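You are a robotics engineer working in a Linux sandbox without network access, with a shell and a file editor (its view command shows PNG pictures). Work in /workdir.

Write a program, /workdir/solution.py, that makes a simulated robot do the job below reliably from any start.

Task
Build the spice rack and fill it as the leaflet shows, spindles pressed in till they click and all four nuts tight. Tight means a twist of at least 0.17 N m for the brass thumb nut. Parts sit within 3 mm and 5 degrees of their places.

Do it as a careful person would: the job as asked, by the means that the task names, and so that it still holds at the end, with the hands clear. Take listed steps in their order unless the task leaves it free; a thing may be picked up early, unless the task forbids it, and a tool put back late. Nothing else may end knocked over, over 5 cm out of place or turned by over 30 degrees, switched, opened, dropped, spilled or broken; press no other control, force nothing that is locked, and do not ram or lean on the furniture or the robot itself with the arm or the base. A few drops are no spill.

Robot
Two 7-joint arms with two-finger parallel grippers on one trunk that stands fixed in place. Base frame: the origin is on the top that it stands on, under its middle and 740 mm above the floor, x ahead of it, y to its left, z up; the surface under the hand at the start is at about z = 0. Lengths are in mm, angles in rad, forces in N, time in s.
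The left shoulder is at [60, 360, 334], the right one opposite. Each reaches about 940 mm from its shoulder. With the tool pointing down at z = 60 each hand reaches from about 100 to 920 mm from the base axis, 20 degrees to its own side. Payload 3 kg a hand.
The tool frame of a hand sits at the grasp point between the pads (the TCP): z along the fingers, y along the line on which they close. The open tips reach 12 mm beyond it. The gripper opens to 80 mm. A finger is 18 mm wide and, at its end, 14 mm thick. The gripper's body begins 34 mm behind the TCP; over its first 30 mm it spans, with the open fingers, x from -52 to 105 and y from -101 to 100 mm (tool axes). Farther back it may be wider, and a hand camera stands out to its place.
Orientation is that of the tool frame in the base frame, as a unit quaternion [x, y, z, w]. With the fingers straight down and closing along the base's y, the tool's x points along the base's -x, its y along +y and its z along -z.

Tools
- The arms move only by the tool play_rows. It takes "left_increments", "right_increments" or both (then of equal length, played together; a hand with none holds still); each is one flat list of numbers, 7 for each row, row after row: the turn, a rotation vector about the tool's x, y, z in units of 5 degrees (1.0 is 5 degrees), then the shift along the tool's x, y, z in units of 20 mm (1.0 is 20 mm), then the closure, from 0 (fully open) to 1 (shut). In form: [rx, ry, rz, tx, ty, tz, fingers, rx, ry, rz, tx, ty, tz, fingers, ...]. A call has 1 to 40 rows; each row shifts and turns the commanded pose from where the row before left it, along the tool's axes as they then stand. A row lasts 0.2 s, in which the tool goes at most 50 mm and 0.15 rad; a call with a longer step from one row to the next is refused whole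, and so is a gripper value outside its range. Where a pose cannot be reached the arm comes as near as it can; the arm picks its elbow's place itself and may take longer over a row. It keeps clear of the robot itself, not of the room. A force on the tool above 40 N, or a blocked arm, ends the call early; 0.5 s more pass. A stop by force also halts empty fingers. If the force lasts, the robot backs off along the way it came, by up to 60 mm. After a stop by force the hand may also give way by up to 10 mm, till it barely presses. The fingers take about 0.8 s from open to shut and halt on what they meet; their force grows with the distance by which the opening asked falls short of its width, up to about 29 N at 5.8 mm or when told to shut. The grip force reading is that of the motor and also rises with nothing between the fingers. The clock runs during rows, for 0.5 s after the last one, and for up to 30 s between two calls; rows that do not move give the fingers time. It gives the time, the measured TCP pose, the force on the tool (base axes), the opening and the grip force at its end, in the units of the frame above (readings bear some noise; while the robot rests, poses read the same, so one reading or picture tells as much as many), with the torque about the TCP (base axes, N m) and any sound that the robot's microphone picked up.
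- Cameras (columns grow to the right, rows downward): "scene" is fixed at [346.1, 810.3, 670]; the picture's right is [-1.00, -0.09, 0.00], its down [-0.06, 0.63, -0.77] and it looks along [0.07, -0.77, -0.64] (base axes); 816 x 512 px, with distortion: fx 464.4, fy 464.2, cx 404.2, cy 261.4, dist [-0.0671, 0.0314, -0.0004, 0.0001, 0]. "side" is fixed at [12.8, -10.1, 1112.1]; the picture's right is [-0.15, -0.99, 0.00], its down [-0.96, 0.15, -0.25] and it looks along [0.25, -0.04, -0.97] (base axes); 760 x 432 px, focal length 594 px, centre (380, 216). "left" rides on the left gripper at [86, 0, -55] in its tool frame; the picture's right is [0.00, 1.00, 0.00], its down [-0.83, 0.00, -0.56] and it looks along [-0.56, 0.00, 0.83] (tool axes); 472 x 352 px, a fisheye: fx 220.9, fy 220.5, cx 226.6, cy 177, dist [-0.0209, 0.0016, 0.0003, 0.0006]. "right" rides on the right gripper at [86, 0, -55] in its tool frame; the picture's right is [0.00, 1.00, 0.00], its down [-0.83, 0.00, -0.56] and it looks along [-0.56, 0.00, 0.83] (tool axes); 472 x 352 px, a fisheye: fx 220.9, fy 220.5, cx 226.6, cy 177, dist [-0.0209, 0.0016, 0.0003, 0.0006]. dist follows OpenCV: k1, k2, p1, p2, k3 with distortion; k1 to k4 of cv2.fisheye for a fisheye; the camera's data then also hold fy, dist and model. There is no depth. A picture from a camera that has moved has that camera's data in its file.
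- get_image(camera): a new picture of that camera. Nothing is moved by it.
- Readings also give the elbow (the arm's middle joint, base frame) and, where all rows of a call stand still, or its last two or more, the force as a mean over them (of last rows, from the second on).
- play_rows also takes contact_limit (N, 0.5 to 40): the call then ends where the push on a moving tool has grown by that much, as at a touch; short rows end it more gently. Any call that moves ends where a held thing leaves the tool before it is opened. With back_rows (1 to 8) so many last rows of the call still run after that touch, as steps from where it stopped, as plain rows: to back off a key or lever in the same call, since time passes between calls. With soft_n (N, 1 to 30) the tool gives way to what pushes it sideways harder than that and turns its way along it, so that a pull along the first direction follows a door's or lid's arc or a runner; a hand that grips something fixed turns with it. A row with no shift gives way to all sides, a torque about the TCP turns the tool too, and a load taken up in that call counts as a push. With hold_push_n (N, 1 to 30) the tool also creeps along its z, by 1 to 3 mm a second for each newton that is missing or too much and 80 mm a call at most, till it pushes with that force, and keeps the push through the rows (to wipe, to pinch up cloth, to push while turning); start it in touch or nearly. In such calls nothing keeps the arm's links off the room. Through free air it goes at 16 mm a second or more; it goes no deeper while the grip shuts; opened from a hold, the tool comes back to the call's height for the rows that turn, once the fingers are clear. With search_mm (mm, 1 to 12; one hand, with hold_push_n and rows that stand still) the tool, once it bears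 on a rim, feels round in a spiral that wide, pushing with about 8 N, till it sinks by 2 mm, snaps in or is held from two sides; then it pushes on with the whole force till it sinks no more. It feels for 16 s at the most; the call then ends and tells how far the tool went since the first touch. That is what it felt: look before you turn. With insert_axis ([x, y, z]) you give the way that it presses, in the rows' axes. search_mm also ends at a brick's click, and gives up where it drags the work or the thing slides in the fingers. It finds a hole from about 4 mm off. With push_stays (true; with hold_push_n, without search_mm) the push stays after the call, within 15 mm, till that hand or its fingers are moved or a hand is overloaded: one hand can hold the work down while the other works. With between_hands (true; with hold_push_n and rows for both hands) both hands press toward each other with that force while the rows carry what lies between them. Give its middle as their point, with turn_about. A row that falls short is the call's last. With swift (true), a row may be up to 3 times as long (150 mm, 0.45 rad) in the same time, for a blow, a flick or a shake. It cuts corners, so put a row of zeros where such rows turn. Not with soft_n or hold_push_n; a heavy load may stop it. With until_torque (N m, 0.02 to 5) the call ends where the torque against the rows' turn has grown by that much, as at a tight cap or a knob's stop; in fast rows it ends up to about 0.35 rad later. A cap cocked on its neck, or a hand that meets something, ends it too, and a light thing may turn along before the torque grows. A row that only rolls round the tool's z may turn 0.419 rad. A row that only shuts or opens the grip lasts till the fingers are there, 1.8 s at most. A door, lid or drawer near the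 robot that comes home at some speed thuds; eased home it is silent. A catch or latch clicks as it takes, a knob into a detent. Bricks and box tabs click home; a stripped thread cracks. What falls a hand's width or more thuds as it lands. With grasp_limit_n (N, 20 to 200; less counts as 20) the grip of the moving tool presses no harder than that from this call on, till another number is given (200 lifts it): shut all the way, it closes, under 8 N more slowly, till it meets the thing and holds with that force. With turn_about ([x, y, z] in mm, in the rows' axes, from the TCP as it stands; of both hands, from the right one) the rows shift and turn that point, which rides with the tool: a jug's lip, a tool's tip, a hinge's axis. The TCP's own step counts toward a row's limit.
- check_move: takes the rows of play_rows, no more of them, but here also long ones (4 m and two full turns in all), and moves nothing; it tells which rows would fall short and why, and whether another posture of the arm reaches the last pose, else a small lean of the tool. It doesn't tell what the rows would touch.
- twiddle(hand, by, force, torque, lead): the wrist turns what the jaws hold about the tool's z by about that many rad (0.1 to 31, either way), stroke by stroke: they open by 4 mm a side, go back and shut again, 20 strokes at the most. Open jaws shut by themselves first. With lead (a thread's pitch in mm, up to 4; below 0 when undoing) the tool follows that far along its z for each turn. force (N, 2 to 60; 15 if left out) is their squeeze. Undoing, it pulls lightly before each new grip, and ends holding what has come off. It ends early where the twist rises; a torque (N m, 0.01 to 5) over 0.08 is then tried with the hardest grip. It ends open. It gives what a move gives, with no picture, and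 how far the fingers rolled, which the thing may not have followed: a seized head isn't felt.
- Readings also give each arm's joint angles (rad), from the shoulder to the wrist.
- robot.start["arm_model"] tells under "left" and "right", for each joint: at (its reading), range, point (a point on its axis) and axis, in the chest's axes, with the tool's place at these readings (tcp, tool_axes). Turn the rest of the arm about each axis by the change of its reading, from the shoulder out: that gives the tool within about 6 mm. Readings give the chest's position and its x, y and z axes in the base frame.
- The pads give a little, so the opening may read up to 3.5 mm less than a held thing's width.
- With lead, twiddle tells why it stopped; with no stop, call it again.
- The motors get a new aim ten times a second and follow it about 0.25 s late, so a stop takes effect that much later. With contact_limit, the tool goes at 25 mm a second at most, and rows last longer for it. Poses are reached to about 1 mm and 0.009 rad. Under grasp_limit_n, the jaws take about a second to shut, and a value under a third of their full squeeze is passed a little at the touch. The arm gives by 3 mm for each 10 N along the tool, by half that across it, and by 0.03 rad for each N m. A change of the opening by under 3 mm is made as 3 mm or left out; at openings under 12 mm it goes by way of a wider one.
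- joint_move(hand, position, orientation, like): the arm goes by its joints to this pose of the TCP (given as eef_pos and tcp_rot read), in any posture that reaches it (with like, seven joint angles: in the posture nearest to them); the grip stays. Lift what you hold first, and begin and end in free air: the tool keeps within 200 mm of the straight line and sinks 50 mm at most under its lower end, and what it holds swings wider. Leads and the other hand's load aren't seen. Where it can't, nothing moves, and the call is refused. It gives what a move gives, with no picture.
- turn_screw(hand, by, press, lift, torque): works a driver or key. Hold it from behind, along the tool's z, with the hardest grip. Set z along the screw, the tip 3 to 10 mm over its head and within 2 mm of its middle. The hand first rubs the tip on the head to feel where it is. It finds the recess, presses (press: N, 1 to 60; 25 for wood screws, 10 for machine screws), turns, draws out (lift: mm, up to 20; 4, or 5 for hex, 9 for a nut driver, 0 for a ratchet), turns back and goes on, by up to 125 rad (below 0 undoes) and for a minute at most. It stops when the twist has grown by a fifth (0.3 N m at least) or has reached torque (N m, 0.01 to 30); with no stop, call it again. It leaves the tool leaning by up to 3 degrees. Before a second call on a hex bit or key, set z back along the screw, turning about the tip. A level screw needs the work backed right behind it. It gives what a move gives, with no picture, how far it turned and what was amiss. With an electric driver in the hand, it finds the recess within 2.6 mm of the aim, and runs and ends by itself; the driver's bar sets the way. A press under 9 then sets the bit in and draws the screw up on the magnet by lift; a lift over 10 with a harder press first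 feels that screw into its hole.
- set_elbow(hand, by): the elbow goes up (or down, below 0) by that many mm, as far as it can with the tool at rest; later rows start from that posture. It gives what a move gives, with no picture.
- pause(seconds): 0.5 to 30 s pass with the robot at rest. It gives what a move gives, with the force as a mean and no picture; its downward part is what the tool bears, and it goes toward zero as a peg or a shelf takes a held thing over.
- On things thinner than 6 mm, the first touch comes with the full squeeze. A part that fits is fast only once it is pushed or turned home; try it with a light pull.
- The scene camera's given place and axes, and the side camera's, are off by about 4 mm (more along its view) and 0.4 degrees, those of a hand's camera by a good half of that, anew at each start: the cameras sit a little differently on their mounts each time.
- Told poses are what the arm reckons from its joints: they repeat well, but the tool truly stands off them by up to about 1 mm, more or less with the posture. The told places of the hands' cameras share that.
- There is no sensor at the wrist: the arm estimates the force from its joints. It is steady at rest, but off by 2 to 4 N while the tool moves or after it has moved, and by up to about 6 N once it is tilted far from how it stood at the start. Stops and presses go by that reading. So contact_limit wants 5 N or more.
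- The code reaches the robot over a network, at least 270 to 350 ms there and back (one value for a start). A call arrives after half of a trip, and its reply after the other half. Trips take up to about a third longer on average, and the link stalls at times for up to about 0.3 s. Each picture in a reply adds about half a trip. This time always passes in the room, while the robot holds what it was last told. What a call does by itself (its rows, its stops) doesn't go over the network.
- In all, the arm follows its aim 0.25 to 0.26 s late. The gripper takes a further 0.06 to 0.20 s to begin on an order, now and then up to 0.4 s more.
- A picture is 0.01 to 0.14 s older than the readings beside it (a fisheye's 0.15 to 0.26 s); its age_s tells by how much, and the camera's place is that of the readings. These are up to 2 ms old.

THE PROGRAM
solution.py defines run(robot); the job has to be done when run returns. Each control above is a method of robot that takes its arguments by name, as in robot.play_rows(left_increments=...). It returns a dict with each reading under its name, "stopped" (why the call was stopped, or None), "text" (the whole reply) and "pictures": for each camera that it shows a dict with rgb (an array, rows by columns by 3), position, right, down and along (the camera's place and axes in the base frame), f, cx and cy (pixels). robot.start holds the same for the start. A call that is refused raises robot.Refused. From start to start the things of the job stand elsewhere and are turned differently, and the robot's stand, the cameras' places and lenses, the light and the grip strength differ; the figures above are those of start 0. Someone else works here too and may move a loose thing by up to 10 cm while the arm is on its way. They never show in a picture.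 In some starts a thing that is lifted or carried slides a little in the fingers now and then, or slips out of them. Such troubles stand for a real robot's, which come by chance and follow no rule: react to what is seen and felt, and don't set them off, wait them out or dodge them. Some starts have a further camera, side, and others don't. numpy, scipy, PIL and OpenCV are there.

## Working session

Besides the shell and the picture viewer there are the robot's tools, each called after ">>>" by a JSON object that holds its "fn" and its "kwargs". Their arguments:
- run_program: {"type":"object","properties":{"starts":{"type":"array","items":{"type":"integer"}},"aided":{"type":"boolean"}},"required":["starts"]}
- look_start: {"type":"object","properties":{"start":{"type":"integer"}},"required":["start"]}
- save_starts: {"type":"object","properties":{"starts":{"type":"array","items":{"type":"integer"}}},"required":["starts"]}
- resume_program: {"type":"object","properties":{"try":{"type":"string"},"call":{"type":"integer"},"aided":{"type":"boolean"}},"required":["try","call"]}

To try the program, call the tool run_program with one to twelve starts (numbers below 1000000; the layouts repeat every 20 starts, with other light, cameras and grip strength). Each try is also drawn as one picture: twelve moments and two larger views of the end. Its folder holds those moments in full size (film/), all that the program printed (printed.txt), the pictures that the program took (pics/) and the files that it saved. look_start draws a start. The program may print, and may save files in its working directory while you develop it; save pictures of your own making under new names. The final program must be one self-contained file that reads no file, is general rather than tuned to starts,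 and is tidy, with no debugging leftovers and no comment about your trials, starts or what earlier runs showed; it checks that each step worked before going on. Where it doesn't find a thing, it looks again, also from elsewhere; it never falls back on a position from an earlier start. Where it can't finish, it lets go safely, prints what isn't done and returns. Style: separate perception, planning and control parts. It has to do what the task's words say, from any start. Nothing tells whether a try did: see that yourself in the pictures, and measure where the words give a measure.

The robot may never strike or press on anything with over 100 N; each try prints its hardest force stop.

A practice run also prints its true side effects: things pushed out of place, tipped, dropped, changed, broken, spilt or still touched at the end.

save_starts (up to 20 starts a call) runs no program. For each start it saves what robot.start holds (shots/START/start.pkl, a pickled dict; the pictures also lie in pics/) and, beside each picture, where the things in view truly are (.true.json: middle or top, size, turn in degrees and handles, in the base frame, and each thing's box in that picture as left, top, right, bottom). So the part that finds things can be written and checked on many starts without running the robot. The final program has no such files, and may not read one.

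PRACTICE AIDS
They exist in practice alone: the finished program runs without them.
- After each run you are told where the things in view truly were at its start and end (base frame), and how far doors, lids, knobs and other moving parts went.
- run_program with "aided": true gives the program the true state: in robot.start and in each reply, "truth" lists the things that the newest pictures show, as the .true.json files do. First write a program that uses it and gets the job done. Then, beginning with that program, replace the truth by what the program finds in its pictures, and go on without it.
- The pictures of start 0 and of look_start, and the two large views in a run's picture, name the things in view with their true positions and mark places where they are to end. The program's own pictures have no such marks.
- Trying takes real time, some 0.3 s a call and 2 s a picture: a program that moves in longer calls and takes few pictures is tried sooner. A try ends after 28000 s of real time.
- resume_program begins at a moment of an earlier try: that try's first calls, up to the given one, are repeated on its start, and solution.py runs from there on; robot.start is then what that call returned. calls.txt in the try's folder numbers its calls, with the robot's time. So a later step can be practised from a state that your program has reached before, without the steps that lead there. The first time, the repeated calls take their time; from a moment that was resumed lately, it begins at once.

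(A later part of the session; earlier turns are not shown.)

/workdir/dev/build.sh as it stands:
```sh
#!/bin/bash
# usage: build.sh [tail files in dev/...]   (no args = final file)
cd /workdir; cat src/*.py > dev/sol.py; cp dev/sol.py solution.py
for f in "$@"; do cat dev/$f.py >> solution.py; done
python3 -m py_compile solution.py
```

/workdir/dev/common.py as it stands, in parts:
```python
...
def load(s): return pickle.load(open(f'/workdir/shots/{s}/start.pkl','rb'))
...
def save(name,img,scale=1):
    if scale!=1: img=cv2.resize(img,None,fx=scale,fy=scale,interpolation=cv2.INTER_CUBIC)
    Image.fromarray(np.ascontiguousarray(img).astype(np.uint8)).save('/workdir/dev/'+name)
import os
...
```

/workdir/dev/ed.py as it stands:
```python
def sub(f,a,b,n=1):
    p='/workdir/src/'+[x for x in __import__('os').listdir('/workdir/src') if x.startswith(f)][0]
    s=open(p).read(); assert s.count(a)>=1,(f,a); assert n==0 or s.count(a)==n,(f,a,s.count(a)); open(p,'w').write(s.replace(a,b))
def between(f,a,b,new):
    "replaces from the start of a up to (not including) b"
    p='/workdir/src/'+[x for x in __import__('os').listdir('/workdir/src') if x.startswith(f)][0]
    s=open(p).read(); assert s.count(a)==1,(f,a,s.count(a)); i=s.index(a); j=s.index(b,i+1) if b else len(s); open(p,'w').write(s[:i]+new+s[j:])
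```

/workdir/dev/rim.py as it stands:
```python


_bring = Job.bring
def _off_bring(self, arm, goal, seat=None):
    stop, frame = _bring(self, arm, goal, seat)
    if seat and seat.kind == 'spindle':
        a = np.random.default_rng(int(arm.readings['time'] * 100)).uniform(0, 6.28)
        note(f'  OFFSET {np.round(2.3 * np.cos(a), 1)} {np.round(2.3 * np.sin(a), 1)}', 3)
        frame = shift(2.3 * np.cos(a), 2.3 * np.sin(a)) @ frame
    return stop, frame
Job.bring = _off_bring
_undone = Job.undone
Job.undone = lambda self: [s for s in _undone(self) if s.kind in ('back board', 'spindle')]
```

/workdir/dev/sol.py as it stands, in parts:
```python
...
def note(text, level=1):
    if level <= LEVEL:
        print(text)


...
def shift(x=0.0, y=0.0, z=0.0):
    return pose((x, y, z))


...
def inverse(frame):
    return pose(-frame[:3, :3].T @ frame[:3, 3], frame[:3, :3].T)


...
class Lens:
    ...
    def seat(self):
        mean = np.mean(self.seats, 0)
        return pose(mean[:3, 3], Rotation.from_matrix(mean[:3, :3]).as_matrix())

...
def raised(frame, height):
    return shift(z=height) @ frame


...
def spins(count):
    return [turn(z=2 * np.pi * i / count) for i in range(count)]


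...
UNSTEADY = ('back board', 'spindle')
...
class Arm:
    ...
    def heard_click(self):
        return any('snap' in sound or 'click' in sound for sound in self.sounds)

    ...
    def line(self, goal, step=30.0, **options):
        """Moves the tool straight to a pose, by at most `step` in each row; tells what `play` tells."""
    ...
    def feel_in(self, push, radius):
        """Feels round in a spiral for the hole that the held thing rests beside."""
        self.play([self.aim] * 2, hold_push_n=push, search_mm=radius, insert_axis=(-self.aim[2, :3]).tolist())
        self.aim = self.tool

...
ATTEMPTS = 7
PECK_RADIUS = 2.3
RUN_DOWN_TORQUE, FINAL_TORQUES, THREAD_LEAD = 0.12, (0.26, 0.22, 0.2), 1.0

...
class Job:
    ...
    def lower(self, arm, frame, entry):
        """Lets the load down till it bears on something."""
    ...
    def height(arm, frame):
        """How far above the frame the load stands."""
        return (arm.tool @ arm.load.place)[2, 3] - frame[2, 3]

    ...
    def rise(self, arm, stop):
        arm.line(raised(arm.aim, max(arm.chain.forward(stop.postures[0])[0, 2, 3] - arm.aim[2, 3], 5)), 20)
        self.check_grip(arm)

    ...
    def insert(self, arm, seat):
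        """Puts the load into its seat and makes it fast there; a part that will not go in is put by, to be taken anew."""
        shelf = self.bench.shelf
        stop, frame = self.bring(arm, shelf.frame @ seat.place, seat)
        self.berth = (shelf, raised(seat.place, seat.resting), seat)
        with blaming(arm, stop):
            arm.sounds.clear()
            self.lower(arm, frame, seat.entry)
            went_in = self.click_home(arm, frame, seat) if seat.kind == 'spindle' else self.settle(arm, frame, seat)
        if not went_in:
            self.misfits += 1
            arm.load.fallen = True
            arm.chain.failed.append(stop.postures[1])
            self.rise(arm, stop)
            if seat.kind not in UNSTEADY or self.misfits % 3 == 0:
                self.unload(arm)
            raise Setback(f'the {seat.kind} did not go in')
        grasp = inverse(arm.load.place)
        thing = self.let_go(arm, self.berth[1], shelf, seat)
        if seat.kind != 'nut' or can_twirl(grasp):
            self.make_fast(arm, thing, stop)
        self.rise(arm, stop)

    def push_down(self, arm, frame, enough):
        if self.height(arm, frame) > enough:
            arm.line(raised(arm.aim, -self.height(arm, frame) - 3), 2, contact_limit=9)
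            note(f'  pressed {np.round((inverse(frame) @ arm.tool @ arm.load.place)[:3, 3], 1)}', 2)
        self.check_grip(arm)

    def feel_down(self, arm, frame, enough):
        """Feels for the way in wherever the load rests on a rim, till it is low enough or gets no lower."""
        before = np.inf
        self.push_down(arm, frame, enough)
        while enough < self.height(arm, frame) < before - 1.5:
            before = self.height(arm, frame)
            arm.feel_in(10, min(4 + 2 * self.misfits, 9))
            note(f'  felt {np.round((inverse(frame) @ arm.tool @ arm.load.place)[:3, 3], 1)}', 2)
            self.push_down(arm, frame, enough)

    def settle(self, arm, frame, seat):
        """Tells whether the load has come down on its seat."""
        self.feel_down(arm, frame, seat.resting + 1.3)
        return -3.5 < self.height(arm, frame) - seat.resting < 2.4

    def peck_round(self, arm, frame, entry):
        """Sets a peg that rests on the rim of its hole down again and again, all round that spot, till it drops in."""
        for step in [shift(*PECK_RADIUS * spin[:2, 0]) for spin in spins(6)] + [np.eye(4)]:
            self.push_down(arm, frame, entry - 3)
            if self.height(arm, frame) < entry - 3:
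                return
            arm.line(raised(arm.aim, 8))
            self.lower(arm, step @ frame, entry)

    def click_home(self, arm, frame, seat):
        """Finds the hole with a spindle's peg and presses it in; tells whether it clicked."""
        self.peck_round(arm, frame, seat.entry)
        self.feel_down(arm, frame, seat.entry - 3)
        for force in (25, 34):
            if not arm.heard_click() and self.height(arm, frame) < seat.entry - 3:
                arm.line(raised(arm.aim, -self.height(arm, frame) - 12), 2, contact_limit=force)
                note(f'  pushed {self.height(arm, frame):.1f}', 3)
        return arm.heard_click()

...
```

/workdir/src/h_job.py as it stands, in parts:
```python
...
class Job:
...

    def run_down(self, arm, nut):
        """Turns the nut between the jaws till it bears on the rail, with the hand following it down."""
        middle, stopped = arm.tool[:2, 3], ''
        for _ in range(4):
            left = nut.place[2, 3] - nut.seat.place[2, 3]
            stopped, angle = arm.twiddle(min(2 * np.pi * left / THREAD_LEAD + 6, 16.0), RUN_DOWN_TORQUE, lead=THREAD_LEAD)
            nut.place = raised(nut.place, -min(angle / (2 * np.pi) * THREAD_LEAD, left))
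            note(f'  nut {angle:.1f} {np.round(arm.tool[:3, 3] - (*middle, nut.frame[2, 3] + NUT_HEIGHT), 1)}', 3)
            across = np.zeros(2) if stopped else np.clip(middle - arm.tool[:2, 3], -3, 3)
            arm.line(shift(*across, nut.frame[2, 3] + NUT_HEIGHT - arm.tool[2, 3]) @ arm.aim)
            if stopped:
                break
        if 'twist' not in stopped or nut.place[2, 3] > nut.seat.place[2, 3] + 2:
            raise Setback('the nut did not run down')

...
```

```bash
cd /workdir; python3 - <<'E'
import sys; sys.path.insert(0,'/workdir/dev')
from ed import *
between('h_', '    def peck_round(', '        for force in (25, 34):', '''    def click_home(self, arm, frame, seat):
        """Sets a spindle down round about its hole till the peg drops in, and presses it; tells whether it clicked."""
        for step in PECKS:
            self.push_down(arm, frame, seat.entry - 3)
            if self.height(arm, frame) < seat.entry - 3:
                break
            arm.line(raised(arm.aim, 8))
            self.lower(arm, step @ frame, seat.entry)
''')
sub('h_', 'PECK_RADIUS = 2.3\n', 'PECKS = [shift(*radius * spin[:2, 0]) for radius, count in ((2.3, 6), (4.2, 11)) for spin in spins(count)]\n')
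sub('h_', '''            arm.chain.failed.append(stop.postures[1])
            self.rise(arm, stop)
            if seat.kind not in UNSTEADY or self.misfits % 3 == 0:
''', '''            arm.chain.failed.append(stop.postures[1])
            gave_way = self.height(arm, frame) < -6
            self.rise(arm, stop)
            if seat.kind not in UNSTEADY or gave_way or self.misfits % 3 == 0:
''')
between('h_', '    def feel_down(', '    def click_home(', '''    def settle(self, arm, frame, seat):
        """Feels for the way in wherever the load rests on a rim; tells whether it has come down on its seat."""
        before, enough = np.inf, seat.resting + 1.3
        self.push_down(arm, frame, enough)
        while enough < self.height(arm, frame) < before - 1.5:
            before = self.height(arm, frame)
            arm.feel_in(10, min(4 + 2 * self.misfits, 9))
            note(f'  felt {np.round((inverse(frame) @ arm.tool @ arm.load.place)[:3, 3], 1)}', 2)
            self.push_down(arm, frame, enough)
        return -3.5 < self.height(arm, frame) - seat.resting < 2.4

''')
E
sed -i 's/2\.3 \* np/3.6 * np/g' dev/rim.py; grep -n feel_down src/*.py; dev/build.sh devlog rim
```

```text
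(no output)
```

>>> {"fn": "run_program", "kwargs": {"starts": [4,6,12,13,17]}}

```text
start 4: the program ran to its end; ended at 316 s after 159 calls; force stops 1, the hardest at 40 N; side effects: none; picture: runs/038_start4/film.png
truly, at the start (base frame, mm): rack shelf board middle [304.0, -96.0, 45.0], turned -97.0 degrees; end board middle [509.0, 217.0, 25.0], turned 92.0 degrees; end board middle [485.0, 57.0, 25.0], turned 1.0 degrees; bored rail middle [386.0, 352.0, 5.0], turned 86.0 degrees; grooved rail middle [190.0, 126.0, 5.0], turned -83.0 degrees; back board middle [337.0, -347.0, 46.0], turned -14.0 degrees; paprika jar middle [404.0, -457.0, 46.0], turned 158.0 degrees; turmeric jar middle [474.0, 335.0, 46.0], turned 47.0 degrees; oregano jar middle [120.0, -505.0, 46.0], turned -172.0 degrees; pepper jar middle [143.0, -231.0, 46.0], turned -143.0 degrees; gallery spindle middle [300.0, -289.0, 40.0], turned -104.0 degrees; gallery spindle middle [349.0, -301.0, 40.0], turned -104.0 degrees; gallery spindle middle [397.0, -312.0, 40.0], turned -104.0 degrees; brass thumb nut middle [435.0, 139.0, 9.0], turned 143.0 degrees; brass thumb nut middle [330.0, 133.0, 9.0], turned 73.0 degrees; brass thumb nut middle [110.0, 164.0, 9.0], turned -152.0 degrees
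truly, at the end (base frame, mm): rack shelf board middle [302.0, -97.0, 45.0], turned -97.0 degrees; end board middle [509.0, 217.0, 25.0], turned 92.0 degrees; end board middle [485.0, 57.0, 25.0], turned 1.0 degrees; bored rail middle [386.0, 352.0, 5.0], turned 86.0 degrees; grooved rail middle [190.0, 126.0, 5.0], turned -83.0 degrees; back board middle [340.0, -102.0, 42.0], turned -97.0 degrees; paprika jar middle [404.0, -457.0, 46.0], turned 158.0 degrees; turmeric jar middle [474.0, 335.0, 46.0], turned 47.0 degrees; oregano jar middle [120.0, -505.0, 46.0], turned -172.0 degrees; pepper jar middle [143.0, -231.0, 46.0], turned -143.0 degrees; gallery spindle middle [271.0, -37.0, 42.0], turned -99.0 degrees; gallery spindle middle [265.0, -92.0, 42.0], turned -110.0 degrees; gallery spindle middle [258.0, -148.0, 42.0], turned -130.0 degrees; brass thumb nut middle [435.0, 139.0, 9.0], turned 143.0 degrees; brass thumb nut middle [330.0, 133.0, 9.0], turned 73.0 degrees; brass thumb nut middle [110.0, 164.0, 9.0], turned -152.0 degrees
The rack is built and filled.
calls 159 sim 316 real 231 cpu 34

start 6: the program ran to its end; ended at 786 s after 410 calls; force stops 0; side effects: none; picture: runs/038_start6/film.png
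truly, at the start (base frame, mm): rack shelf board middle [351.0, 147.0, 45.0], turned 98.0 degrees; end board middle [202.0, 270.0, 25.0], turned 106.0 degrees; end board middle [112.0, 61.0, 25.0], turned -44.0 degrees; bored rail middle [305.0, 568.0, 5.0], turned 4.0 degrees; grooved rail middle [95.0, 490.0, 5.0], turned 178.0 degrees; back board middle [406.0, -136.0, 46.0], turned 22.0 degrees; paprika jar middle [156.0, -236.0, 46.0], turned -146.0 degrees; turmeric jar middle [440.0, 425.0, 46.0], turned 176.0 degrees; oregano jar middle [478.0, -257.0, 46.0], turned -76.0 degrees; pepper jar middle [70.0, -135.0, 46.0], turned -69.0 degrees; gallery spindle middle [342.0, -109.0, 40.0], turned -68.0 degrees; gallery spindle middle [389.0, -91.0, 40.0], turned -68.0 degrees; gallery spindle middle [435.0, -73.0, 40.0], turned -68.0 degrees; brass thumb nut middle [160.0, 416.0, 9.0], turned 154.0 degrees; brass thumb nut middle [136.0, 546.0, 9.0], turned -29.0 degrees; brass thumb nut middle [452.0, 236.0, 9.0], turned -140.0 degrees
truly, at the end (base frame, mm): rack shelf board middle [353.0, 148.0, 45.0], turned 98.0 degrees; end board middle [202.0, 270.0, 25.0], turned 106.0 degrees; end board middle [112.0, 61.0, 25.0], turned -44.0 degrees; bored rail middle [305.0, 568.0, 5.0], turned 4.0 degrees; grooved rail middle [95.0, 490.0, 5.0], turned 178.0 degrees; back board middle [315.0, 142.0, 42.0], turned -82.0 degrees; paprika jar middle [156.0, -236.0, 46.0], turned -146.0 degrees; turmeric jar middle [440.0, 425.0, 46.0], turned 176.0 degrees; oregano jar middle [478.0, -257.0, 46.0], turned -76.0 degrees; pepper jar middle [70.0, -135.0, 46.0], turned -69.0 degrees; gallery spindle middle [382.0, 209.0, 42.0], turned -53.0 degrees; gallery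 spindle middle [398.0, 98.0, 42.0], turned -69.0 degrees; gallery spindle middle [390.0, 153.0, 42.0], turned 162.0 degrees; brass thumb nut middle [160.0, 416.0, 9.0], turned 154.0 degrees; brass thumb nut middle [136.0, 546.0, 9.0], turned -29.0 degrees; brass thumb nut middle [200.0, -40.0, 9.0], turned 161.0 degrees
The rack is built and filled.
calls 410 sim 785 real 471 cpu 72

start 12: the program ran to its end; ended at 366 s after 182 calls; force stops 0; side effects: none; picture: runs/038_start12/film.png
truly, at the start (base frame, mm): rack shelf board middle [288.0, 40.0, 45.0], turned -90.0 degrees; end board middle [285.0, 238.0, 25.0], turned -117.0 degrees; end board middle [420.0, -11.0, 25.0], turned -97.0 degrees; bored rail middle [340.0, 399.0, 5.0], turned -2.0 degrees; grooved rail middle [337.0, 510.0, 5.0], turned -17.0 degrees; back board middle [379.0, -265.0, 46.0], turned 33.0 degrees; paprika jar middle [211.0, -249.0, 46.0], turned -89.0 degrees; turmeric jar middle [121.0, 91.0, 46.0], turned -156.0 degrees; oregano jar middle [193.0, -418.0, 46.0], turned -134.0 degrees; pepper jar middle [433.0, 103.0, 46.0], turned -3.0 degrees; gallery spindle middle [311.0, -252.0, 40.0], turned -57.0 degrees; gallery spindle middle [353.0, -225.0, 40.0], turned -57.0 degrees; gallery spindle middle [395.0, -197.0, 40.0], turned -57.0 degrees; brass thumb nut middle [395.0, 180.0, 9.0], turned -48.0 degrees; brass thumb nut middle [78.0, 229.0, 9.0], turned -154.0 degrees; brass thumb nut middle [281.0, 344.0, 9.0], turned 15.0 degrees
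truly, at the end (base frame, mm): rack shelf board middle [287.0, 37.0, 45.0], turned -89.0 degrees; end board middle [285.0, 238.0, 25.0], turned -117.0 degrees; end board middle [420.0, -11.0, 25.0], turned -97.0 degrees; bored rail middle [340.0, 399.0, 5.0], turned -2.0 degrees; grooved rail middle [337.0, 510.0, 5.0], turned -17.0 degrees; back board middle [326.0, 38.0, 42.0], turned -89.0 degrees; paprika jar middle [211.0, -249.0, 46.0], turned -89.0 degrees; turmeric jar middle [121.0, 91.0, 46.0], turned -156.0 degrees; oregano jar middle [193.0, -418.0, 46.0], turned -134.0 degrees; pepper jar middle [433.0, 103.0, 46.0], turned -3.0 degrees; gallery spindle middle [250.0, -19.0, 42.0], turned -149.0 degrees; gallery spindle middle [249.0, 37.0, 42.0], turned -59.0 degrees; gallery spindle middle [249.0, 93.0, 42.0], turned -15.0 degrees; brass thumb nut middle [395.0, 180.0, 9.0], turned -48.0 degrees; brass thumb nut middle [78.0, 229.0, 9.0], turned -154.0 degrees; brass thumb nut middle [281.0, 344.0, 9.0], turned 15.0 degrees
The rack is built and filled.
calls 182 sim 366 real 241 cpu 40

start 13: the program ran to its end; ended at 629 s after 350 calls; force stops 1, the hardest at 40 N; side effects: none; picture: runs/038_start13/film.png
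truly, at the start (base frame, mm): rack shelf board middle [310.0, -142.0, 45.0], turned 162.0 degrees; end board middle [345.0, 13.0, 25.0], turned -159.0 degrees; end board middle [193.0, -333.0, 25.0], turned -17.0 degrees; bored rail middle [275.0, 209.0, 5.0], turned -4.0 degrees; grooved rail middle [418.0, 316.0, 5.0], turned -166.0 degrees; back board middle [451.0, -464.0, 46.0], turned 12.0 degrees; paprika jar middle [222.0, -640.0, 46.0], turned -38.0 degrees; turmeric jar middle [473.0, 41.0, 46.0], turned -22.0 degrees; oregano jar middle [228.0, -431.0, 46.0], turned -14.0 degrees; pepper jar middle [376.0, -323.0, 46.0], turned 114.0 degrees; gallery spindle middle [393.0, -428.0, 40.0], turned -78.0 degrees; gallery spindle middle [442.0, -417.0, 40.0], turned -78.0 degrees; gallery spindle middle [490.0, -407.0, 40.0], turned -78.0 degrees; brass thumb nut middle [270.0, 131.0, 9.0], turned -102.0 degrees; brass thumb nut middle [289.0, 73.0, 9.0], turned 81.0 degrees; brass thumb nut middle [202.0, 106.0, 9.0], turned -59.0 degrees
truly, at the end (base frame, mm): rack shelf board middle [305.0, -148.0, 45.0], turned 165.0 degrees; end board middle [345.0, 13.0, 25.0], turned -159.0 degrees; end board middle [193.0, -333.0, 25.0], turned -17.0 degrees; bored rail middle [275.0, 209.0, 5.0], turned -4.0 degrees; grooved rail middle [418.0, 316.0, 5.0], turned -166.0 degrees; back board middle [295.0, -185.0, 42.0], turned 165.0 degrees; paprika jar middle [222.0, -640.0, 46.0], turned -38.0 degrees; turmeric jar middle [473.0, 41.0, 46.0], turned -22.0 degrees; oregano jar middle [228.0, -431.0, 46.0], turned -14.0 degrees; pepper jar middle [376.0, -323.0, 46.0], turned 114.0 degrees; gallery spindle middle [261.0, -97.0, 42.0], turned -162.0 degrees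; gallery spindle middle [315.0, -112.0, 42.0], turned -14.0 degrees; gallery spindle middle [369.0, -126.0, 42.0], turned -31.0 degrees; brass thumb nut middle [270.0, 131.0, 9.0], turned -102.0 degrees; brass thumb nut middle [289.0, 73.0, 9.0], turned 81.0 degrees; brass thumb nut middle [202.0, 106.0, 9.0], turned -59.0 degrees
The rack is built and filled.
calls 350 sim 629 real 386 cpu 44

start 17: the program ran to its end; ended at 677 s after 352 calls; force stops 0; side effects: none; picture: runs/038_start17/film.png
truly, at the start (base frame, mm): rack shelf board middle [364.0, -205.0, 45.0], turned 19.0 degrees; end board middle [190.0, 137.0, 25.0], turned 162.0 degrees; end board middle [344.0, -344.0, 25.0], turned -79.0 degrees; bored rail middle [421.0, 97.0, 5.0], turned -176.0 degrees; grooved rail middle [415.0, 237.0, 5.0], turned -3.0 degrees; back board middle [354.0, -504.0, 46.0], turned 5.0 degrees; paprika jar middle [99.0, -182.0, 46.0], turned 18.0 degrees; turmeric jar middle [282.0, -37.0, 46.0], turned 14.0 degrees; oregano jar middle [352.0, -619.0, 46.0], turned 164.0 degrees; pepper jar middle [448.0, -374.0, 46.0], turned 28.0 degrees; gallery spindle middle [300.0, -460.0, 40.0], turned -85.0 degrees; gallery spindle middle [350.0, -456.0, 40.0], turned -85.0 degrees; gallery spindle middle [400.0, -452.0, 40.0], turned -85.0 degrees; brass thumb nut middle [157.0, -13.0, 9.0], turned 47.0 degrees; brass thumb nut middle [395.0, 331.0, 9.0], turned 135.0 degrees; brass thumb nut middle [449.0, -3.0, 9.0], turned -101.0 degrees
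truly, at the end (base frame, mm): rack shelf board middle [298.0, -97.0, 45.0], turned 92.0 degrees; end board middle [190.0, 137.0, 25.0], turned 162.0 degrees; end board middle [344.0, -344.0, 25.0], turned -79.0 degrees; bored rail middle [421.0, 97.0, 5.0], turned -176.0 degrees; grooved rail middle [415.0, 237.0, 5.0], turned -3.0 degrees; back board middle [260.0, -99.0, 42.0], turned 92.0 degrees; paprika jar middle [99.0, -182.0, 46.0], turned 18.0 degrees; turmeric jar middle [320.0, 161.0, 46.0], turned 15.0 degrees; oregano jar middle [352.0, -619.0, 46.0], turned 164.0 degrees; pepper jar middle [448.0, -374.0, 46.0], turned 28.0 degrees; gallery spindle middle [333.0, -39.0, 42.0], turned 109.0 degrees; gallery spindle middle [336.0, -95.0, 42.0], turned -12.0 degrees; gallery spindle middle [338.0, -151.0, 42.0], turned 89.0 degrees; brass thumb nut middle [157.0, -13.0, 9.0], turned 47.0 degrees; brass thumb nut middle [395.0, 331.0, 9.0], turned 135.0 degrees; brass thumb nut middle [449.0, -3.0, 9.0], turned -101.0 degrees
The rack is built and filled.
calls 352 sim 676 real 394 cpu 52
```

```bash
cd /workdir; for r in runs/038_*; do echo "$(basename $r): $(grep -h -E "OFFSET|  down|felt|pushed|SETBACK" $r/notes.txt | sed -E 's/^\[[0-9]+ [0-9]+s\] +//; s/down \[.* ([-0-9.]+) *\]/d\1/; s/OFFSET/\nO/' | tr '\n' ' ' | sed 's/ O /\n   O /g' | cut -c1-300)"; done; grep -h -B3 -A3 "40 N\|force" runs/038_start4/notes.txt runs/038_start13/notes.txt | cut -c1-220 | head -40
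```

```text
038_start12: d3.9 
   O -2.8 -2.3 d9.7 d9.8 d9.5 pushed 0.3 
   O -0.1 -3.6 d9.8 d9.6 d1.1 pushed -0.2 
   O -0.9 -3.5 d9.6 d1.2 pushed -0.2 
038_start13: d-0.1 
   O -2.9 2.2 d10. d9.4 pushed -0.1 
   O 3.1 1.9 d9.6 d9.7 d9.2 d9. d7.5 
   O -3.2 -1.6 d9.5 d9.1 d9. d9.1 d8.8 d8.5 d8.6 d8.3 d7.8 d7.8 d7.9 d7.6 d7.4 d7.2 d7.4 d6.9 pushed 5.4 pushed 0.6 SETBACK the spindle did not go in 
   O 3.1 -1.8 d-0.7 pushed -4.3 pushed -14.8 d-3.8 SETBACK the spindle did not go in SETBACK the way down is not as planned d0.3 
   O 2.9 -2.1 d10.2 d10.1 d10. d9.5 
038_start17: d-0.4 d0.2 d-0.1 
   O 3.6 -0.4 d9.7 d9.6 d9.3 d9.3 d9.1 d9.1 d9. d8.6 d8.7 d8.4 d8. d7.7 pushed 3.8 pushed -7.9 d-3.8 SETBACK the spindle did not go in SETBACK the way down is not as planned 
   O 2.5 -2.6 d9.7 d9.6 d9.4 d1.1 pushed -4.1 
   O 3.5 0.9 d9.8 d9.7 d9.7 d1.2 pushed -0.2 
   O -2.7 -2.4 d9.8 d8.5 pushed -1.5 
038_start4: d-0.1 
   O -3.0 -2.0 d9.3 d0.8 pushed -2.5 
   O -1.2 -3.4 d9.7 d1. pushed -4.6 
   O -2.8 -2.3 d9.8 d1. pushed -5.7 
038_start6: d0.1 d3.8 
   O -2.1 2.9 d9.6 d9.3 d9.1 d8.8 d8.7 d8.5 d8.1 d8. d7.4 d7. pushed 1.4 pushed -2.6 SETBACK the spindle did not go in 
   O 3.5 -1.0 d-4.6 pushed -12.0 pushed -11.8 d-3.6 SETBACK the spindle did not go in 
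   O -3.3 1.5 d9.9 d7.1 pushed -4.5 d-0.3 d0.7 SETBACK the way down is not as planned d-0.8 
   O 3.5 1.0 d9. d9. d8.8 d0.5 pushed -6.6 pushed -11.4 
   O 2.2 2.8 d9.7 d9.3 d9.2 d9. d8.8 d6.2 pushed -1.8 
[88 181s]   down [-0.8 -0.3  9.3]
[89 183s]   pressed [-0.7 -0.5  9.3]
[93 189s]   down [ 0.  -0.5  0.8]
[94 191s]     play_rows: heard: snap | stopped in row 7 (left hand): the force on the tool passed its limit at 40 N (the readings are from after the stop); the commanded pose is now the measured one
[94 191s]   pushed -2.5
[96 194s] spindle by left cost 0.1 stance 0 tilt 0.0>0.0 x 0
[101 203s]   spot holder 0 0.64 0.99 [ 338. -347.]
--
[280 506s]   spot spindle 2 0.95 0.99 [506. -45.]
[285 517s]   grip 12.4 miss [ 0.  -0.3 -1.2]
[293 528s]   load z -0.7 pitch 2.3 0.72>0.80 n172
[296 537s]     play_rows: stopped in row 6 (right hand): the force on the tool passed its limit at 40 N (the readings are from after the stop); the commanded pose is now the measured one
[296 537s]   down [-0.1  0.1  0.3]
[298 541s] spindle by right cost 2.9 stance 2 tilt 0.7>0.9 x -10
[307 556s]   spot spindle 2 0.96 0.94 [284. -24.]
```

```bash
cd /workdir; grep -A14 "pushed 5.4" runs/038_start13/notes.txt | cut -c1-150; grep -A12 "pushed 1.4" runs/038_start6/notes.txt | cut -c1-150; grep -n "def place_in_hand" -A32 src/c2_search.py
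```

```text
[235 412s]   pushed 5.4
[236 414s]   pushed 0.6
[237 416s] SETBACK the spindle did not go in
[243 426s]   load z -20.2 pitch -8.3 0.19>0.44 n18
[243 426s]   spot shelf 0 0.93 0.99 [ 308. -141.]
[243 426s]   spot shelf 0 0.90 0.99 [ 308. -141.]
[243 426s]   spot shelf 0 0.84 0.49 [ 285. -133.]
[243 426s]   spot shelf 0 0.92 0.99 [ 308. -141.]
[243 426s]   OFFSET 3.1 -1.8
[246 435s]   down [-0.9  0.  -0.7]
[247 437s]   pushed -4.3
[248 439s]   pushed -14.8
[255 455s]   load z -1.3 pitch 0.0 0.00>0.00 n59
[258 463s]   down [-0.3  0.2 -3.8]
[260 467s] SETBACK the spindle did not go in
[167 310s]   pushed 1.4
[168 313s]   pushed -2.6
[169 315s] SETBACK the spindle did not go in
[175 326s]   load z -1.3 pitch 0.0 0.00>0.00 n88
[175 326s]   spot shelf 0 0.96 0.98 [352. 146.]
[175 326s]   spot shelf 0 0.89 0.98 [352. 146.]
[175 326s]   spot shelf 0 0.89 0.98 [352. 146.]
[175 326s]   spot shelf 0 0.95 0.98 [352. 146.]
[175 326s]   OFFSET 3.5 -1.0
[178 335s]   down [ 0.3 -0.5 -4.6]
[179 336s]   pushed -12.0
[180 337s]   pushed -11.8
[187 349s]   load z -1.3 pitch 0.0 0.00>0.00 n113
388:    def place_in_hand(self, thing, views):
389-        """Where a held part sits in the tool frame, if it has plainly slid down or swung; else None."""
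390-        down = -thing.place[:3, 2]
391-        pivot = pose(rotation=np.column_stack([np.cross((0, 1, 0), down), (0, 1, 0), down]))
392-        swings = 0.5 if thing.kind == 'nut' or 'jar' in thing.kind else 10
393-        others = self.fixed + self.solids()
394-        still = Fit(thing.shape, thing.place, views, others, np.full(6, 0.02), (2,), pivot, in_hand=True)
395-        fit = Fit(thing.shape, thing.place, views, others, (0.5, 0.5, 8, 0.5, swings, 0.5), (14, 10, 8, 4, 4, 2, 2), pivot, in_hand=True)
396-        slid, swung = fit.values[2] - 1.3, fit.values[4] / 100
397-        note(f'  load z {slid:.1f} pitch {np.degrees(swung):.1f} {still.share:.2f}>{fit.share:.2f} n{fit.count}', 3)
398-        slid *= slid > (1.8 if 'rail' in thing.kind else 4.2)
399-        swung *= slid > 0 or abs(swung) > min(3 / thing.shape[0].half[0], 0.13)
400-        if fit.share > max(0.75, still.share + 0.15) and fit.count > 20 and (slid or swung):
401-            note('  LOAD MOVED', 2)
402-            return pivot @ shift(z=slid) @ turn(y=swung) @ inverse(pivot) @ thing.place
403-        return None
404-
405-    def let_fall(self, thing, frame, support, place, seat):
406-        """A part that fell from the frame is expected at its last place on a support if it hung over that."""
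407-        thing.place, thing.support, thing.seat, thing.fallen = place, support, seat, True
408-        if support is None or np.linalg.norm(thing.frame[:2, 3] - frame[:2, 3]) > 10:
409-            thing.place, thing.support, thing.seat = on_table(*frame[:2, 3], yaw_of(frame)), None, None
410-            thing.missing = True
411-        self.things.append(thing)
412-
413-    def not_there(self, thing):
414-        """The jaws did not get a thing: its stance is then in doubt, or, if it was already, that it is on its support."""
415-        if thing.support and thing.fallen:
416-            thing.place, thing.support, thing.seat = on_table(*thing.frame[:2, 3], yaw_of(thing.frame)), None, None
417-            thing.missing = True
418-        elif thing.support is not self.shelf:
419-            thing.fallen = len(STANCES[thing.kind]) > 1
```

```bash
cd /workdir; python3 - <<'E'
import sys; sys.path.insert(0,'/workdir/dev')
from ed import *
between('h_', '    def click_home(', '    def run_down(', '''    def find_hole(self, arm, frame, entry):
        """Sets a peg down at one spot after another round about its hole; tells whether it dropped in."""
        rim = entry
        for step in PECKS:
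            self.push_down(arm, frame, rim - 3)
            if self.height(arm, frame) < rim - 3:
                return True
            rim = min(rim, self.height(arm, frame))
            arm.line(raised(arm.aim, 8))
            self.lower(arm, step @ frame, entry)
        return self.height(arm, frame) < rim - 3

    def click_home(self, arm, frame, seat):
        """Presses a spindle into its hole; tells whether it clicked."""
        for force in (25, 34) if self.find_hole(arm, frame, seat.entry) else ():
            if not arm.heard_click():
                arm.line(raised(arm.aim, -self.height(arm, frame) - 12), 2, contact_limit=force)
                note(f'  pushed {self.height(arm, frame):.1f}', 3)
        return arm.heard_click()

''')
sub('h_', "gave_way = self.height(arm, frame) < -6", "gave_way = self.height(arm, frame) < seat.entry - 6")
E
dev/build.sh devlog; sed -n '/def insert/,/def run_down/p' src/h_job.py
```

```text
    def insert(self, arm, seat):
        """Puts the load into its seat and makes it fast there; a part that will not go in is put by, to be taken anew."""
        shelf = self.bench.shelf
        stop, frame = self.bring(arm, shelf.frame @ seat.place, seat)
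        self.berth = (shelf, raised(seat.place, seat.resting), seat)
        with blaming(arm, stop):
            arm.sounds.clear()
            self.lower(arm, frame, seat.entry)
            went_in = self.click_home(arm, frame, seat) if seat.kind == 'spindle' else self.settle(arm, frame, seat)
        if not went_in:
            self.misfits += 1
            arm.load.fallen = True
            arm.chain.failed.append(stop.postures[1])
            gave_way = self.height(arm, frame) < seat.entry - 6
            self.rise(arm, stop)
            if seat.kind not in UNSTEADY or gave_way or self.misfits % 3 == 0:
                self.unload(arm)
            raise Setback(f'the {seat.kind} did not go in')
        grasp = inverse(arm.load.place)
        thing = self.let_go(arm, self.berth[1], shelf, seat)
        if seat.kind != 'nut' or can_twirl(grasp):
            self.make_fast(arm, thing, stop)
        self.rise(arm, stop)

    def push_down(self, arm, frame, enough):
        if self.height(arm, frame) > enough:
            arm.line(raised(arm.aim, -self.height(arm, frame) - 3), 2, contact_limit=9)
            note(f'  pressed {np.round((inverse(frame) @ arm.tool @ arm.load.place)[:3, 3], 1)}', 2)
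        self.check_grip(arm)

    def settle(self, arm, frame, seat):
        """Feels for the way in wherever the load rests on a rim; tells whether it has come down on its seat."""
        before, enough = np.inf, seat.resting + 1.3
        self.push_down(arm, frame, enough)
        while enough < self.height(arm, frame) < before - 1.5:
            before = self.height(arm, frame)
            arm.feel_in(10, min(4 + 2 * self.misfits, 9))
            note(f'  felt {np.round((inverse(frame) @ arm.tool @ arm.load.place)[:3, 3], 1)}', 2)
            self.push_down(arm, frame, enough)
        return -3.5 < self.height(arm, frame) - seat.resting < 2.4

    def find_hole(self, arm, frame, entry):
        """Sets a peg down at one spot after another round about its hole; tells whether it dropped in."""
        rim = entry
        for step in PECKS:
            self.push_down(arm, frame, rim - 3)
            if self.height(arm, frame) < rim - 3:
                return True
            rim = min(rim, self.height(arm, frame))
            arm.line(raised(arm.aim, 8))
            self.lower(arm, step @ frame, entry)
        return self.height(arm, frame) < rim - 3

    def click_home(self, arm, frame, seat):
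        """Presses a spindle into its hole; tells whether it clicked."""
        for force in (25, 34) if self.find_hole(arm, frame, seat.entry) else ():
            if not arm.heard_click():
                arm.line(raised(arm.aim, -self.height(arm, frame) - 12), 2, contact_limit=force)
                note(f'  pushed {self.height(arm, frame):.1f}', 3)
        return arm.heard_click()

    def run_down(self, arm, nut):
```

```bash
cd /workdir; cat src/c0_cameras.py src/c1_fit.py
```

```text
# ======================================================================================================
# Perception: cameras
# ======================================================================================================

FAR = 5000.0


def camera_pose(picture):
    axes = np.column_stack([picture['right'], picture['down'], picture['along']])
    return pose(picture['position'], Rotation.from_matrix(axes).as_matrix())


class Lens:
    """A hand camera: its optics, its told seat on the tool, and the error found in that seat."""

    def __init__(self, picture, tool):
        self.focal = np.array([picture['f'], picture.get('fy', picture['f'])], float)
        self.centre = np.array([picture['cx'], picture['cy']], float)
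        self.bend = np.array(picture.get('dist', np.zeros(4)), float)[:4]
        self.seats = [inverse(tool) @ camera_pose(picture)]
        self.error, self.is_calibrated = np.eye(4), False
        height, width = picture['rgb'].shape[:2]
        self.size = np.array([width, height])
        grid = np.stack(np.meshgrid(np.arange(0, width, 2), np.arange(0, height, 2)), -1) + 0.5
        self.grid_rays = self.rays(grid)
        self.lit = self.grid_rays[..., 2] > np.cos(1.03)

    @property
    def seat(self):
        mean = np.mean(self.seats, 0)
        return pose(mean[:3, 3], Rotation.from_matrix(mean[:3, :3]).as_matrix())

    def spread(self, angle):
        square = angle * angle
        k = self.bend
        return 1 + square * (k[0] + square * (k[1] + square * (k[2] + square * k[3])))

    def pixels(self, points):
        radius = np.hypot(points[..., 0], points[..., 1]) + 1e-9
        angle = np.minimum(np.arctan2(radius, points[..., 2]), 1.6)
        return self.centre + self.focal * points[..., :2] * (angle * self.spread(angle) / radius)[..., None]

    def rays(self, pixels):
        flat = (pixels - self.centre) / self.focal
        angle = radius = np.linalg.norm(flat, axis=-1, keepdims=True)
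        for _ in range(4):
            angle = radius / self.spread(angle)
        return np.concatenate([unit(flat) * np.sin(angle), np.cos(angle)], -1)


def ramp(values, low, high):
    return np.clip((values - low) / (high - low), 0, 1)


def sample(image, pixels):
    flat = pixels.reshape(-1, pixels.shape[-2], 2).astype(np.float32)
    return cv2.remap(image, flat, None, cv2.INTER_LINEAR).reshape(pixels.shape[:-1])


def nearest_hit(eye, rays, solids):
    """How far each ray goes till it meets one of the solids."""
    depth = np.full(rays.shape[:-1], np.inf)
    for solid in solids:
        towards = solid.frame[:3, 3] - eye
        distance, radius = np.linalg.norm(towards), np.linalg.norm(solid.half)
        near = rays @ towards > (np.sqrt(distance ** 2 - radius ** 2) if distance > radius else -np.inf)
        if near.any():
            depth[near] = np.minimum(depth[near], solid.hit(eye, rays[near]))
    return depth


class View:
    """One picture of a hand camera, with colours taken relative to the table's.

    `limbs` are the spheres (x, y, z, radius) that the arms filled when it was taken, and `load` is the
    shape of what the hand held, in the tool frame.
    """

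    def __init__(self, picture, lens, tool, opening, limbs, load=()):
        self.lens, self.opening, self.limbs, self.load = lens, opening, limbs, load
        self.told = camera_pose(picture)
        lens.seats.append(inverse(tool) @ self.told)
        self.tool = self.told @ inverse(lens.seat)
        self.rgb = picture['rgb']
        self.table_colour = self._table_colour()

    @property
    def frame(self):
        return self.told @ self.lens.error

    @property
    def eye(self):
        return self.frame[:3, 3]

    def hand(self, margin=2.0, loaded=True):
        solids = hand_solids(self.opening) + list(self.load if loaded else ())
        return [solid.grown(margin).moved(self.tool) for solid in solids]

    def pixels(self, points, frame=None):
        frame = self.frame if frame is None else frame
        return self.lens.pixels((points - frame[:3, 3]) @ frame[:3, :3])

    def shows(self, points, border=3):
        pixels = self.pixels(points)
        within = ((pixels > border) & (pixels < self.lens.size - 1 - border)).all(-1)
        return within & (unit(points - self.eye) @ self.frame[:3, 2] > np.cos(1.04 - border / self.lens.focal[0]))

    def sees(self, points, solids):
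        """Which points are in the picture with none of the solids, and no part of the hand, before them."""
        ranges = np.linalg.norm(points - self.eye, axis=-1)
        return self.shows(points) & (nearest_hit(self.eye, unit(points - self.eye), solids + self.hand()) > ranges - 2)

    def depth(self, solids, spheres=()):
        """Distance to the solids and spheres for every second pixel."""
        depth = nearest_hit(self.eye, self.lens.grid_rays @ self.frame[:3, :3].T, solids)
        for sphere in spheres:
            towards = (sphere[:3] - self.eye) @ self.frame[:3, :3]
            edge = np.sqrt(max(towards @ towards - sphere[3] ** 2, 1.0))
            depth[(self.lens.grid_rays @ towards > edge) & (depth > edge)] = edge
        return depth

    def sight(self, solids, spheres=()):
        """How far each pixel sees before it comes near the solids or spheres."""
        depth = np.where(self.lens.lit, np.minimum(self.depth(solids, spheres), FAR), 0).astype(np.float32)
        depth = cv2.erode(depth, np.ones((3, 3), np.uint8), borderValue=0)
        return cv2.resize(depth, tuple(self.lens.size.tolist()), interpolation=cv2.INTER_NEAREST)

    def _table_colour(self):
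        rays = self.lens.grid_rays @ self.frame[:3, :3].T
        ground = self.eye + rays * (self.eye[2] / np.maximum(-rays[..., 2:], 0.05))
        colours = cv2.resize(self.rgb, rays.shape[1::-1], interpolation=cv2.INTER_AREA).astype(float) + 1
        plain = (self.lens.lit & np.isinf(self.depth(self.hand(4.0))) & (colours.min(-1) > 45)
                 & (colours.max(-1) < 1.7 * colours.min(-1)))
        on_top = plain & (ground[..., 0] > -50) & (ground[..., 0] < 650) & (np.abs(ground[..., 1]) < 520)
        chosen = colours[on_top if on_top.sum() > 1500 else plain if plain.any() else self.lens.lit]
        return np.median(chosen / chosen[:, 1:2], 0) * np.percentile(chosen[:, 1], 60)

    def relative(self, blur=0.6):
        return cv2.GaussianBlur((self.rgb / self.table_colour).astype(np.float32), (0, 0), blur) + 0.03

    def contrast(self, colour):
        """A picture that is about 0 on the table and about 1 on things of the colour."""
        red, green, blue = cv2.split(self.relative())
        if colour == 'green':
            return (green - red) / (green + red) / 0.38
        if colour == 'black':
            return (0.95 - np.maximum(red, green)) / 0.62
        return (red - blue) / (0.45 if colour == 'warm' else 0.7)

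    def likeness(self, colour):
        """How surely each pixel is of the colour, from 0 to 1; 'warm' is wood, brass, red or yellow."""
        red, green, blue = cv2.split(self.relative())
        warmth, redness = np.log(red / blue), np.log(red / green)
        dark = ramp(0.56 - np.maximum(red, green) + np.clip(-warmth, 0, 0.2), 0, 0.14)
        if colour == 'table':
            return ramp(0.3 - np.abs(warmth), 0, 0.14) * ramp(0.16 - np.abs(redness), 0, 0.08) * (1 - dark)
        if colour == 'warm':
            return cv2.morphologyEx(ramp(warmth, 0.25, 0.55) * ramp(redness, 0.0, 0.08), cv2.MORPH_CLOSE, np.ones((3, 3)))
        if colour == 'red':
            return ramp(redness, 0.35, 0.6) * ramp(redness - 0.65 * warmth, 0, 0.15)
        if colour == 'yellow':
            return ramp(warmth, 0.5, 0.85) * ramp(0.3 * warmth - redness, 0, 0.08) * ramp(redness, -0.1, 0)
        if colour == 'green':
            return ramp(-redness, 0.2, 0.38) * ramp(-warmth, -0.2, 0)
        return dark * ramp(0.15 - warmth, 0, 0.15) * ramp(redness, -0.35, -0.2)


# ======================================================================================================
# Perception: fitting the parts' outlines to pictures
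# ======================================================================================================

def rim_of(solid, eye, spacing):
    """Points on the outline of a solid as seen from the eye, and the outline's direction at each."""
    o, half = solid.local(eye), solid.half
    points, tangents = [np.zeros((0, 3))], [np.zeros((0, 3))]

    def add_line(middle, axis, reach):
        count = int(np.clip(2 * reach / spacing, 1, 60))
        along = np.eye(3)[axis]
        points.append(middle + ((np.arange(count) + 0.5) / count * 2 - 1)[:, None] * reach * 0.97 * along)
        tangents.append(np.tile(along, (count, 1)))

    if solid.is_round:
        angles = np.linspace(0, 2 * np.pi, int(np.clip(2 * np.pi * half[0] / spacing, 10, 60)), endpoint=False)
        out = np.column_stack([np.cos(angles), np.sin(angles), 0 * angles])
        for side in (-1, 1):
            edge = (out @ o > half[0]) != (side * o[2] > half[2])
            points.append(out[edge] * half[0] + (0, 0, side * half[2]))
            tangents.append(np.cross((0, 0, 1), out[edge]))
            if np.hypot(o[0], o[1]) > half[0]:
                angle = np.arctan2(o[1], o[0]) + side * np.arccos(half[0] / np.hypot(o[0], o[1]))
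                add_line(half[0] * np.array([np.cos(angle), np.sin(angle), 0]), 2, half[2])
    else:
        for axis, first, second in ((0, 1, 2), (1, 2, 0), (2, 0, 1)):
            for a, b in ((1, 1), (1, -1), (-1, 1), (-1, -1)):
                if (a * o[first] > half[first]) != (b * o[second] > half[second]) and half[axis] > 1:
                    add_line(a * half[first] * np.eye(3)[first] + b * half[second] * np.eye(3)[second], axis, half[axis])
    return carry(solid.frame, np.concatenate(points)), np.concatenate(tangents) @ solid.frame[:3, :3].T


class Edges:
    """Where a picture shows a thing's outline against the table, next to where the model has it."""

    def __init__(self, view, solids, others, reach, images):
        self.view = view
        eye, focal = view.eye, view.lens.focal[0]
        rows = [np.zeros((0, 7))]
        for solid in solids:
            if solid.colour is None:
                continue
            spacing = 2.5 * max(solid.distance(eye[None])[0], 60) / focal
            points, tangents = rim_of(solid, eye, spacing)
            outward = unit(np.cross(tangents, points - eye))
            outward *= np.sign(((points - solid.frame[:3, 3]) * outward).sum(1))[:, None]
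            ranges = np.linalg.norm(points - eye, axis=1)
            rays = unit(unit(points - eye) + np.array([-2.5, 0.7, 2, 4])[:, None, None] / focal * outward)
            foreign = nearest_hit(eye, rays, others)
            clear = (view.shows(points, 4) & (foreign[0] > ranges) & np.isinf(foreign[1:]).all(0)
                     & np.isinf(nearest_hit(eye, rays[1:], solids)).all(0))
            if not clear.any():
                continue
            points, tangents, outward = points[clear], tangents[clear], outward[clear]
            pixels = view.pixels(points)
            along = unit(view.pixels(points + 0.1 * tangents) - pixels)
            normals = view.pixels(points + 0.1 * outward) - pixels
            normals = unit(normals - (normals * along).sum(1, keepdims=True) * along)
            if (view, solid.colour) not in images:
                images[view, solid.colour] = view.contrast(solid.colour)
            offsets, found = self._search(images[view, solid.colour], pixels, normals, reach)
            rows.append(np.column_stack([points, normals, (normals * pixels).sum(1) + offsets, found]))
        rows = np.concatenate(rows)
        self.points, self.normals, self.places, self.found = rows[:, :3], rows[:, 3:5], rows[:, 5], rows[:, 6] > 0

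    @staticmethod
    def _search(image, pixels, normals, reach):
        steps = np.arange(-reach - 3, reach + 3.1, 0.5)
        profiles = sample(image, pixels[:, None] + steps[:, None] * normals[:, None])
        inside, outside = (profiles[:, 1:-11] + profiles[:, 3:-9]) / 2, (profiles[:, 9:-3] + profiles[:, 11:-1]) / 2
        fall = profiles[:, 5:-7] - profiles[:, 7:-5]
        merit = np.minimum(inside, 0.9) - 1.5 * np.abs(outside) + fall - 0.25 * np.abs(steps[6:-6]) / reach
        best, rows = merit.argmax(1), np.arange(len(pixels))
        window = best[:, None] + np.arange(2, 11)
        drops = np.maximum(profiles[rows[:, None], window - 1] - profiles[rows[:, None], window + 1], 0) ** 2
        offsets = (drops * steps[window]).sum(1) / (drops.sum(1) + 1e-9)
        return offsets, (inside - outside)[rows, best] > np.maximum(0.25, np.abs(outside[rows, best]) * 0.8)

    def misses(self, motion, camera):
        pixels = self.view.pixels(carry(motion, self.points), camera)
        return self.places - (self.normals * pixels).sum(1)


def small_motion(values):
    """A pose from three shifts and three turns, the turns in mm at a lever of 100 mm."""
    return pose(values[:3], Rotation.from_rotvec(np.asarray(values[3:]) / 100).as_matrix())


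STANDING = (15, 15, 0, 0, 0, 15)
STANDING_ROUND = (15, 15, 0, 0, 0, 0)


class Fit:
    """The pose at which a shape's outline best matches the views.

    `freedom` tells how far each of the six ways of moving (about `pivot`) may be off. With `in_hand` the
    pose is relative to the tool. With `calibrate` the seat of the views' camera is corrected as well.
    """

    def __init__(self, shape, frame, views, others, freedom, reaches=(8, 4, 2, 2), pivot=None, in_hand=False,
                 calibrate=False):
        self.frame, self.share, self.count = frame, 0.0, 0
        pivot = pose(frame[:3, 3]) if pivot is None else pivot
        limits = np.array([*freedom, *(np.array([3, 3, 3, 0.6, 0.6, 0.6]) * calibrate), 0.4], float)
        free = np.flatnonzero(limits)
        values, images = np.zeros(13), {}
        self.doubt = limits[:6].copy()
        lens, seat = views[0].lens, views[0].lens.error
        bases = [view.tool if in_hand else np.eye(4) for view in views]

        def motion(v):
            return pivot @ small_motion(v[:6]) @ inverse(pivot)

        for reach in reaches:
            undo = inverse(motion(values))
            edges = [Edges(view, [s.moved(base @ self.frame) for s in shape], others + view.hand(loaded=not in_hand),
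                           reach, images) for view, base in zip(views, bases)]
            found = np.concatenate([e.found for e in edges])
            self.count = len(found)
            if found.sum() < 6:
                self.share = 0.0
                break

            def misses(v):
                step, error = motion(v) @ undo, seat @ small_motion(v[6:12])
                return np.concatenate([e.misses(base @ step @ inverse(base), e.view.told @ error if calibrate else None)
                                       for e, base in zip(edges, bases)]) - v[12]

            now = misses(values)
            slopes = np.column_stack([(now - misses(values + 0.1 * np.eye(13)[i])) / 0.1 for i in free])
            change = np.zeros(len(free))
            for scale in (reach / 2, reach / 3, reach / 4, reach / 4):
                weights = found / (1 + ((now - slopes @ change) / scale) ** 2) ** 2
                normal = (slopes.T * weights) @ slopes + np.diag(limits[free] ** -2.0)
                change = np.linalg.solve(normal, (slopes.T * weights) @ now - values[free] / limits[free] ** 2)
            values[free] += change
            self.frame = motion(values) @ frame
            if calibrate:
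                lens.error = seat @ small_motion(values[6:12])
            self.share = float(np.mean(found & (np.abs(now - slopes @ change) < 1.2)))
            spread = np.zeros(13)
            spread[free] = np.sqrt(np.diag(np.linalg.inv(normal)))
            self.doubt = spread[:6]
        self.values = values
```

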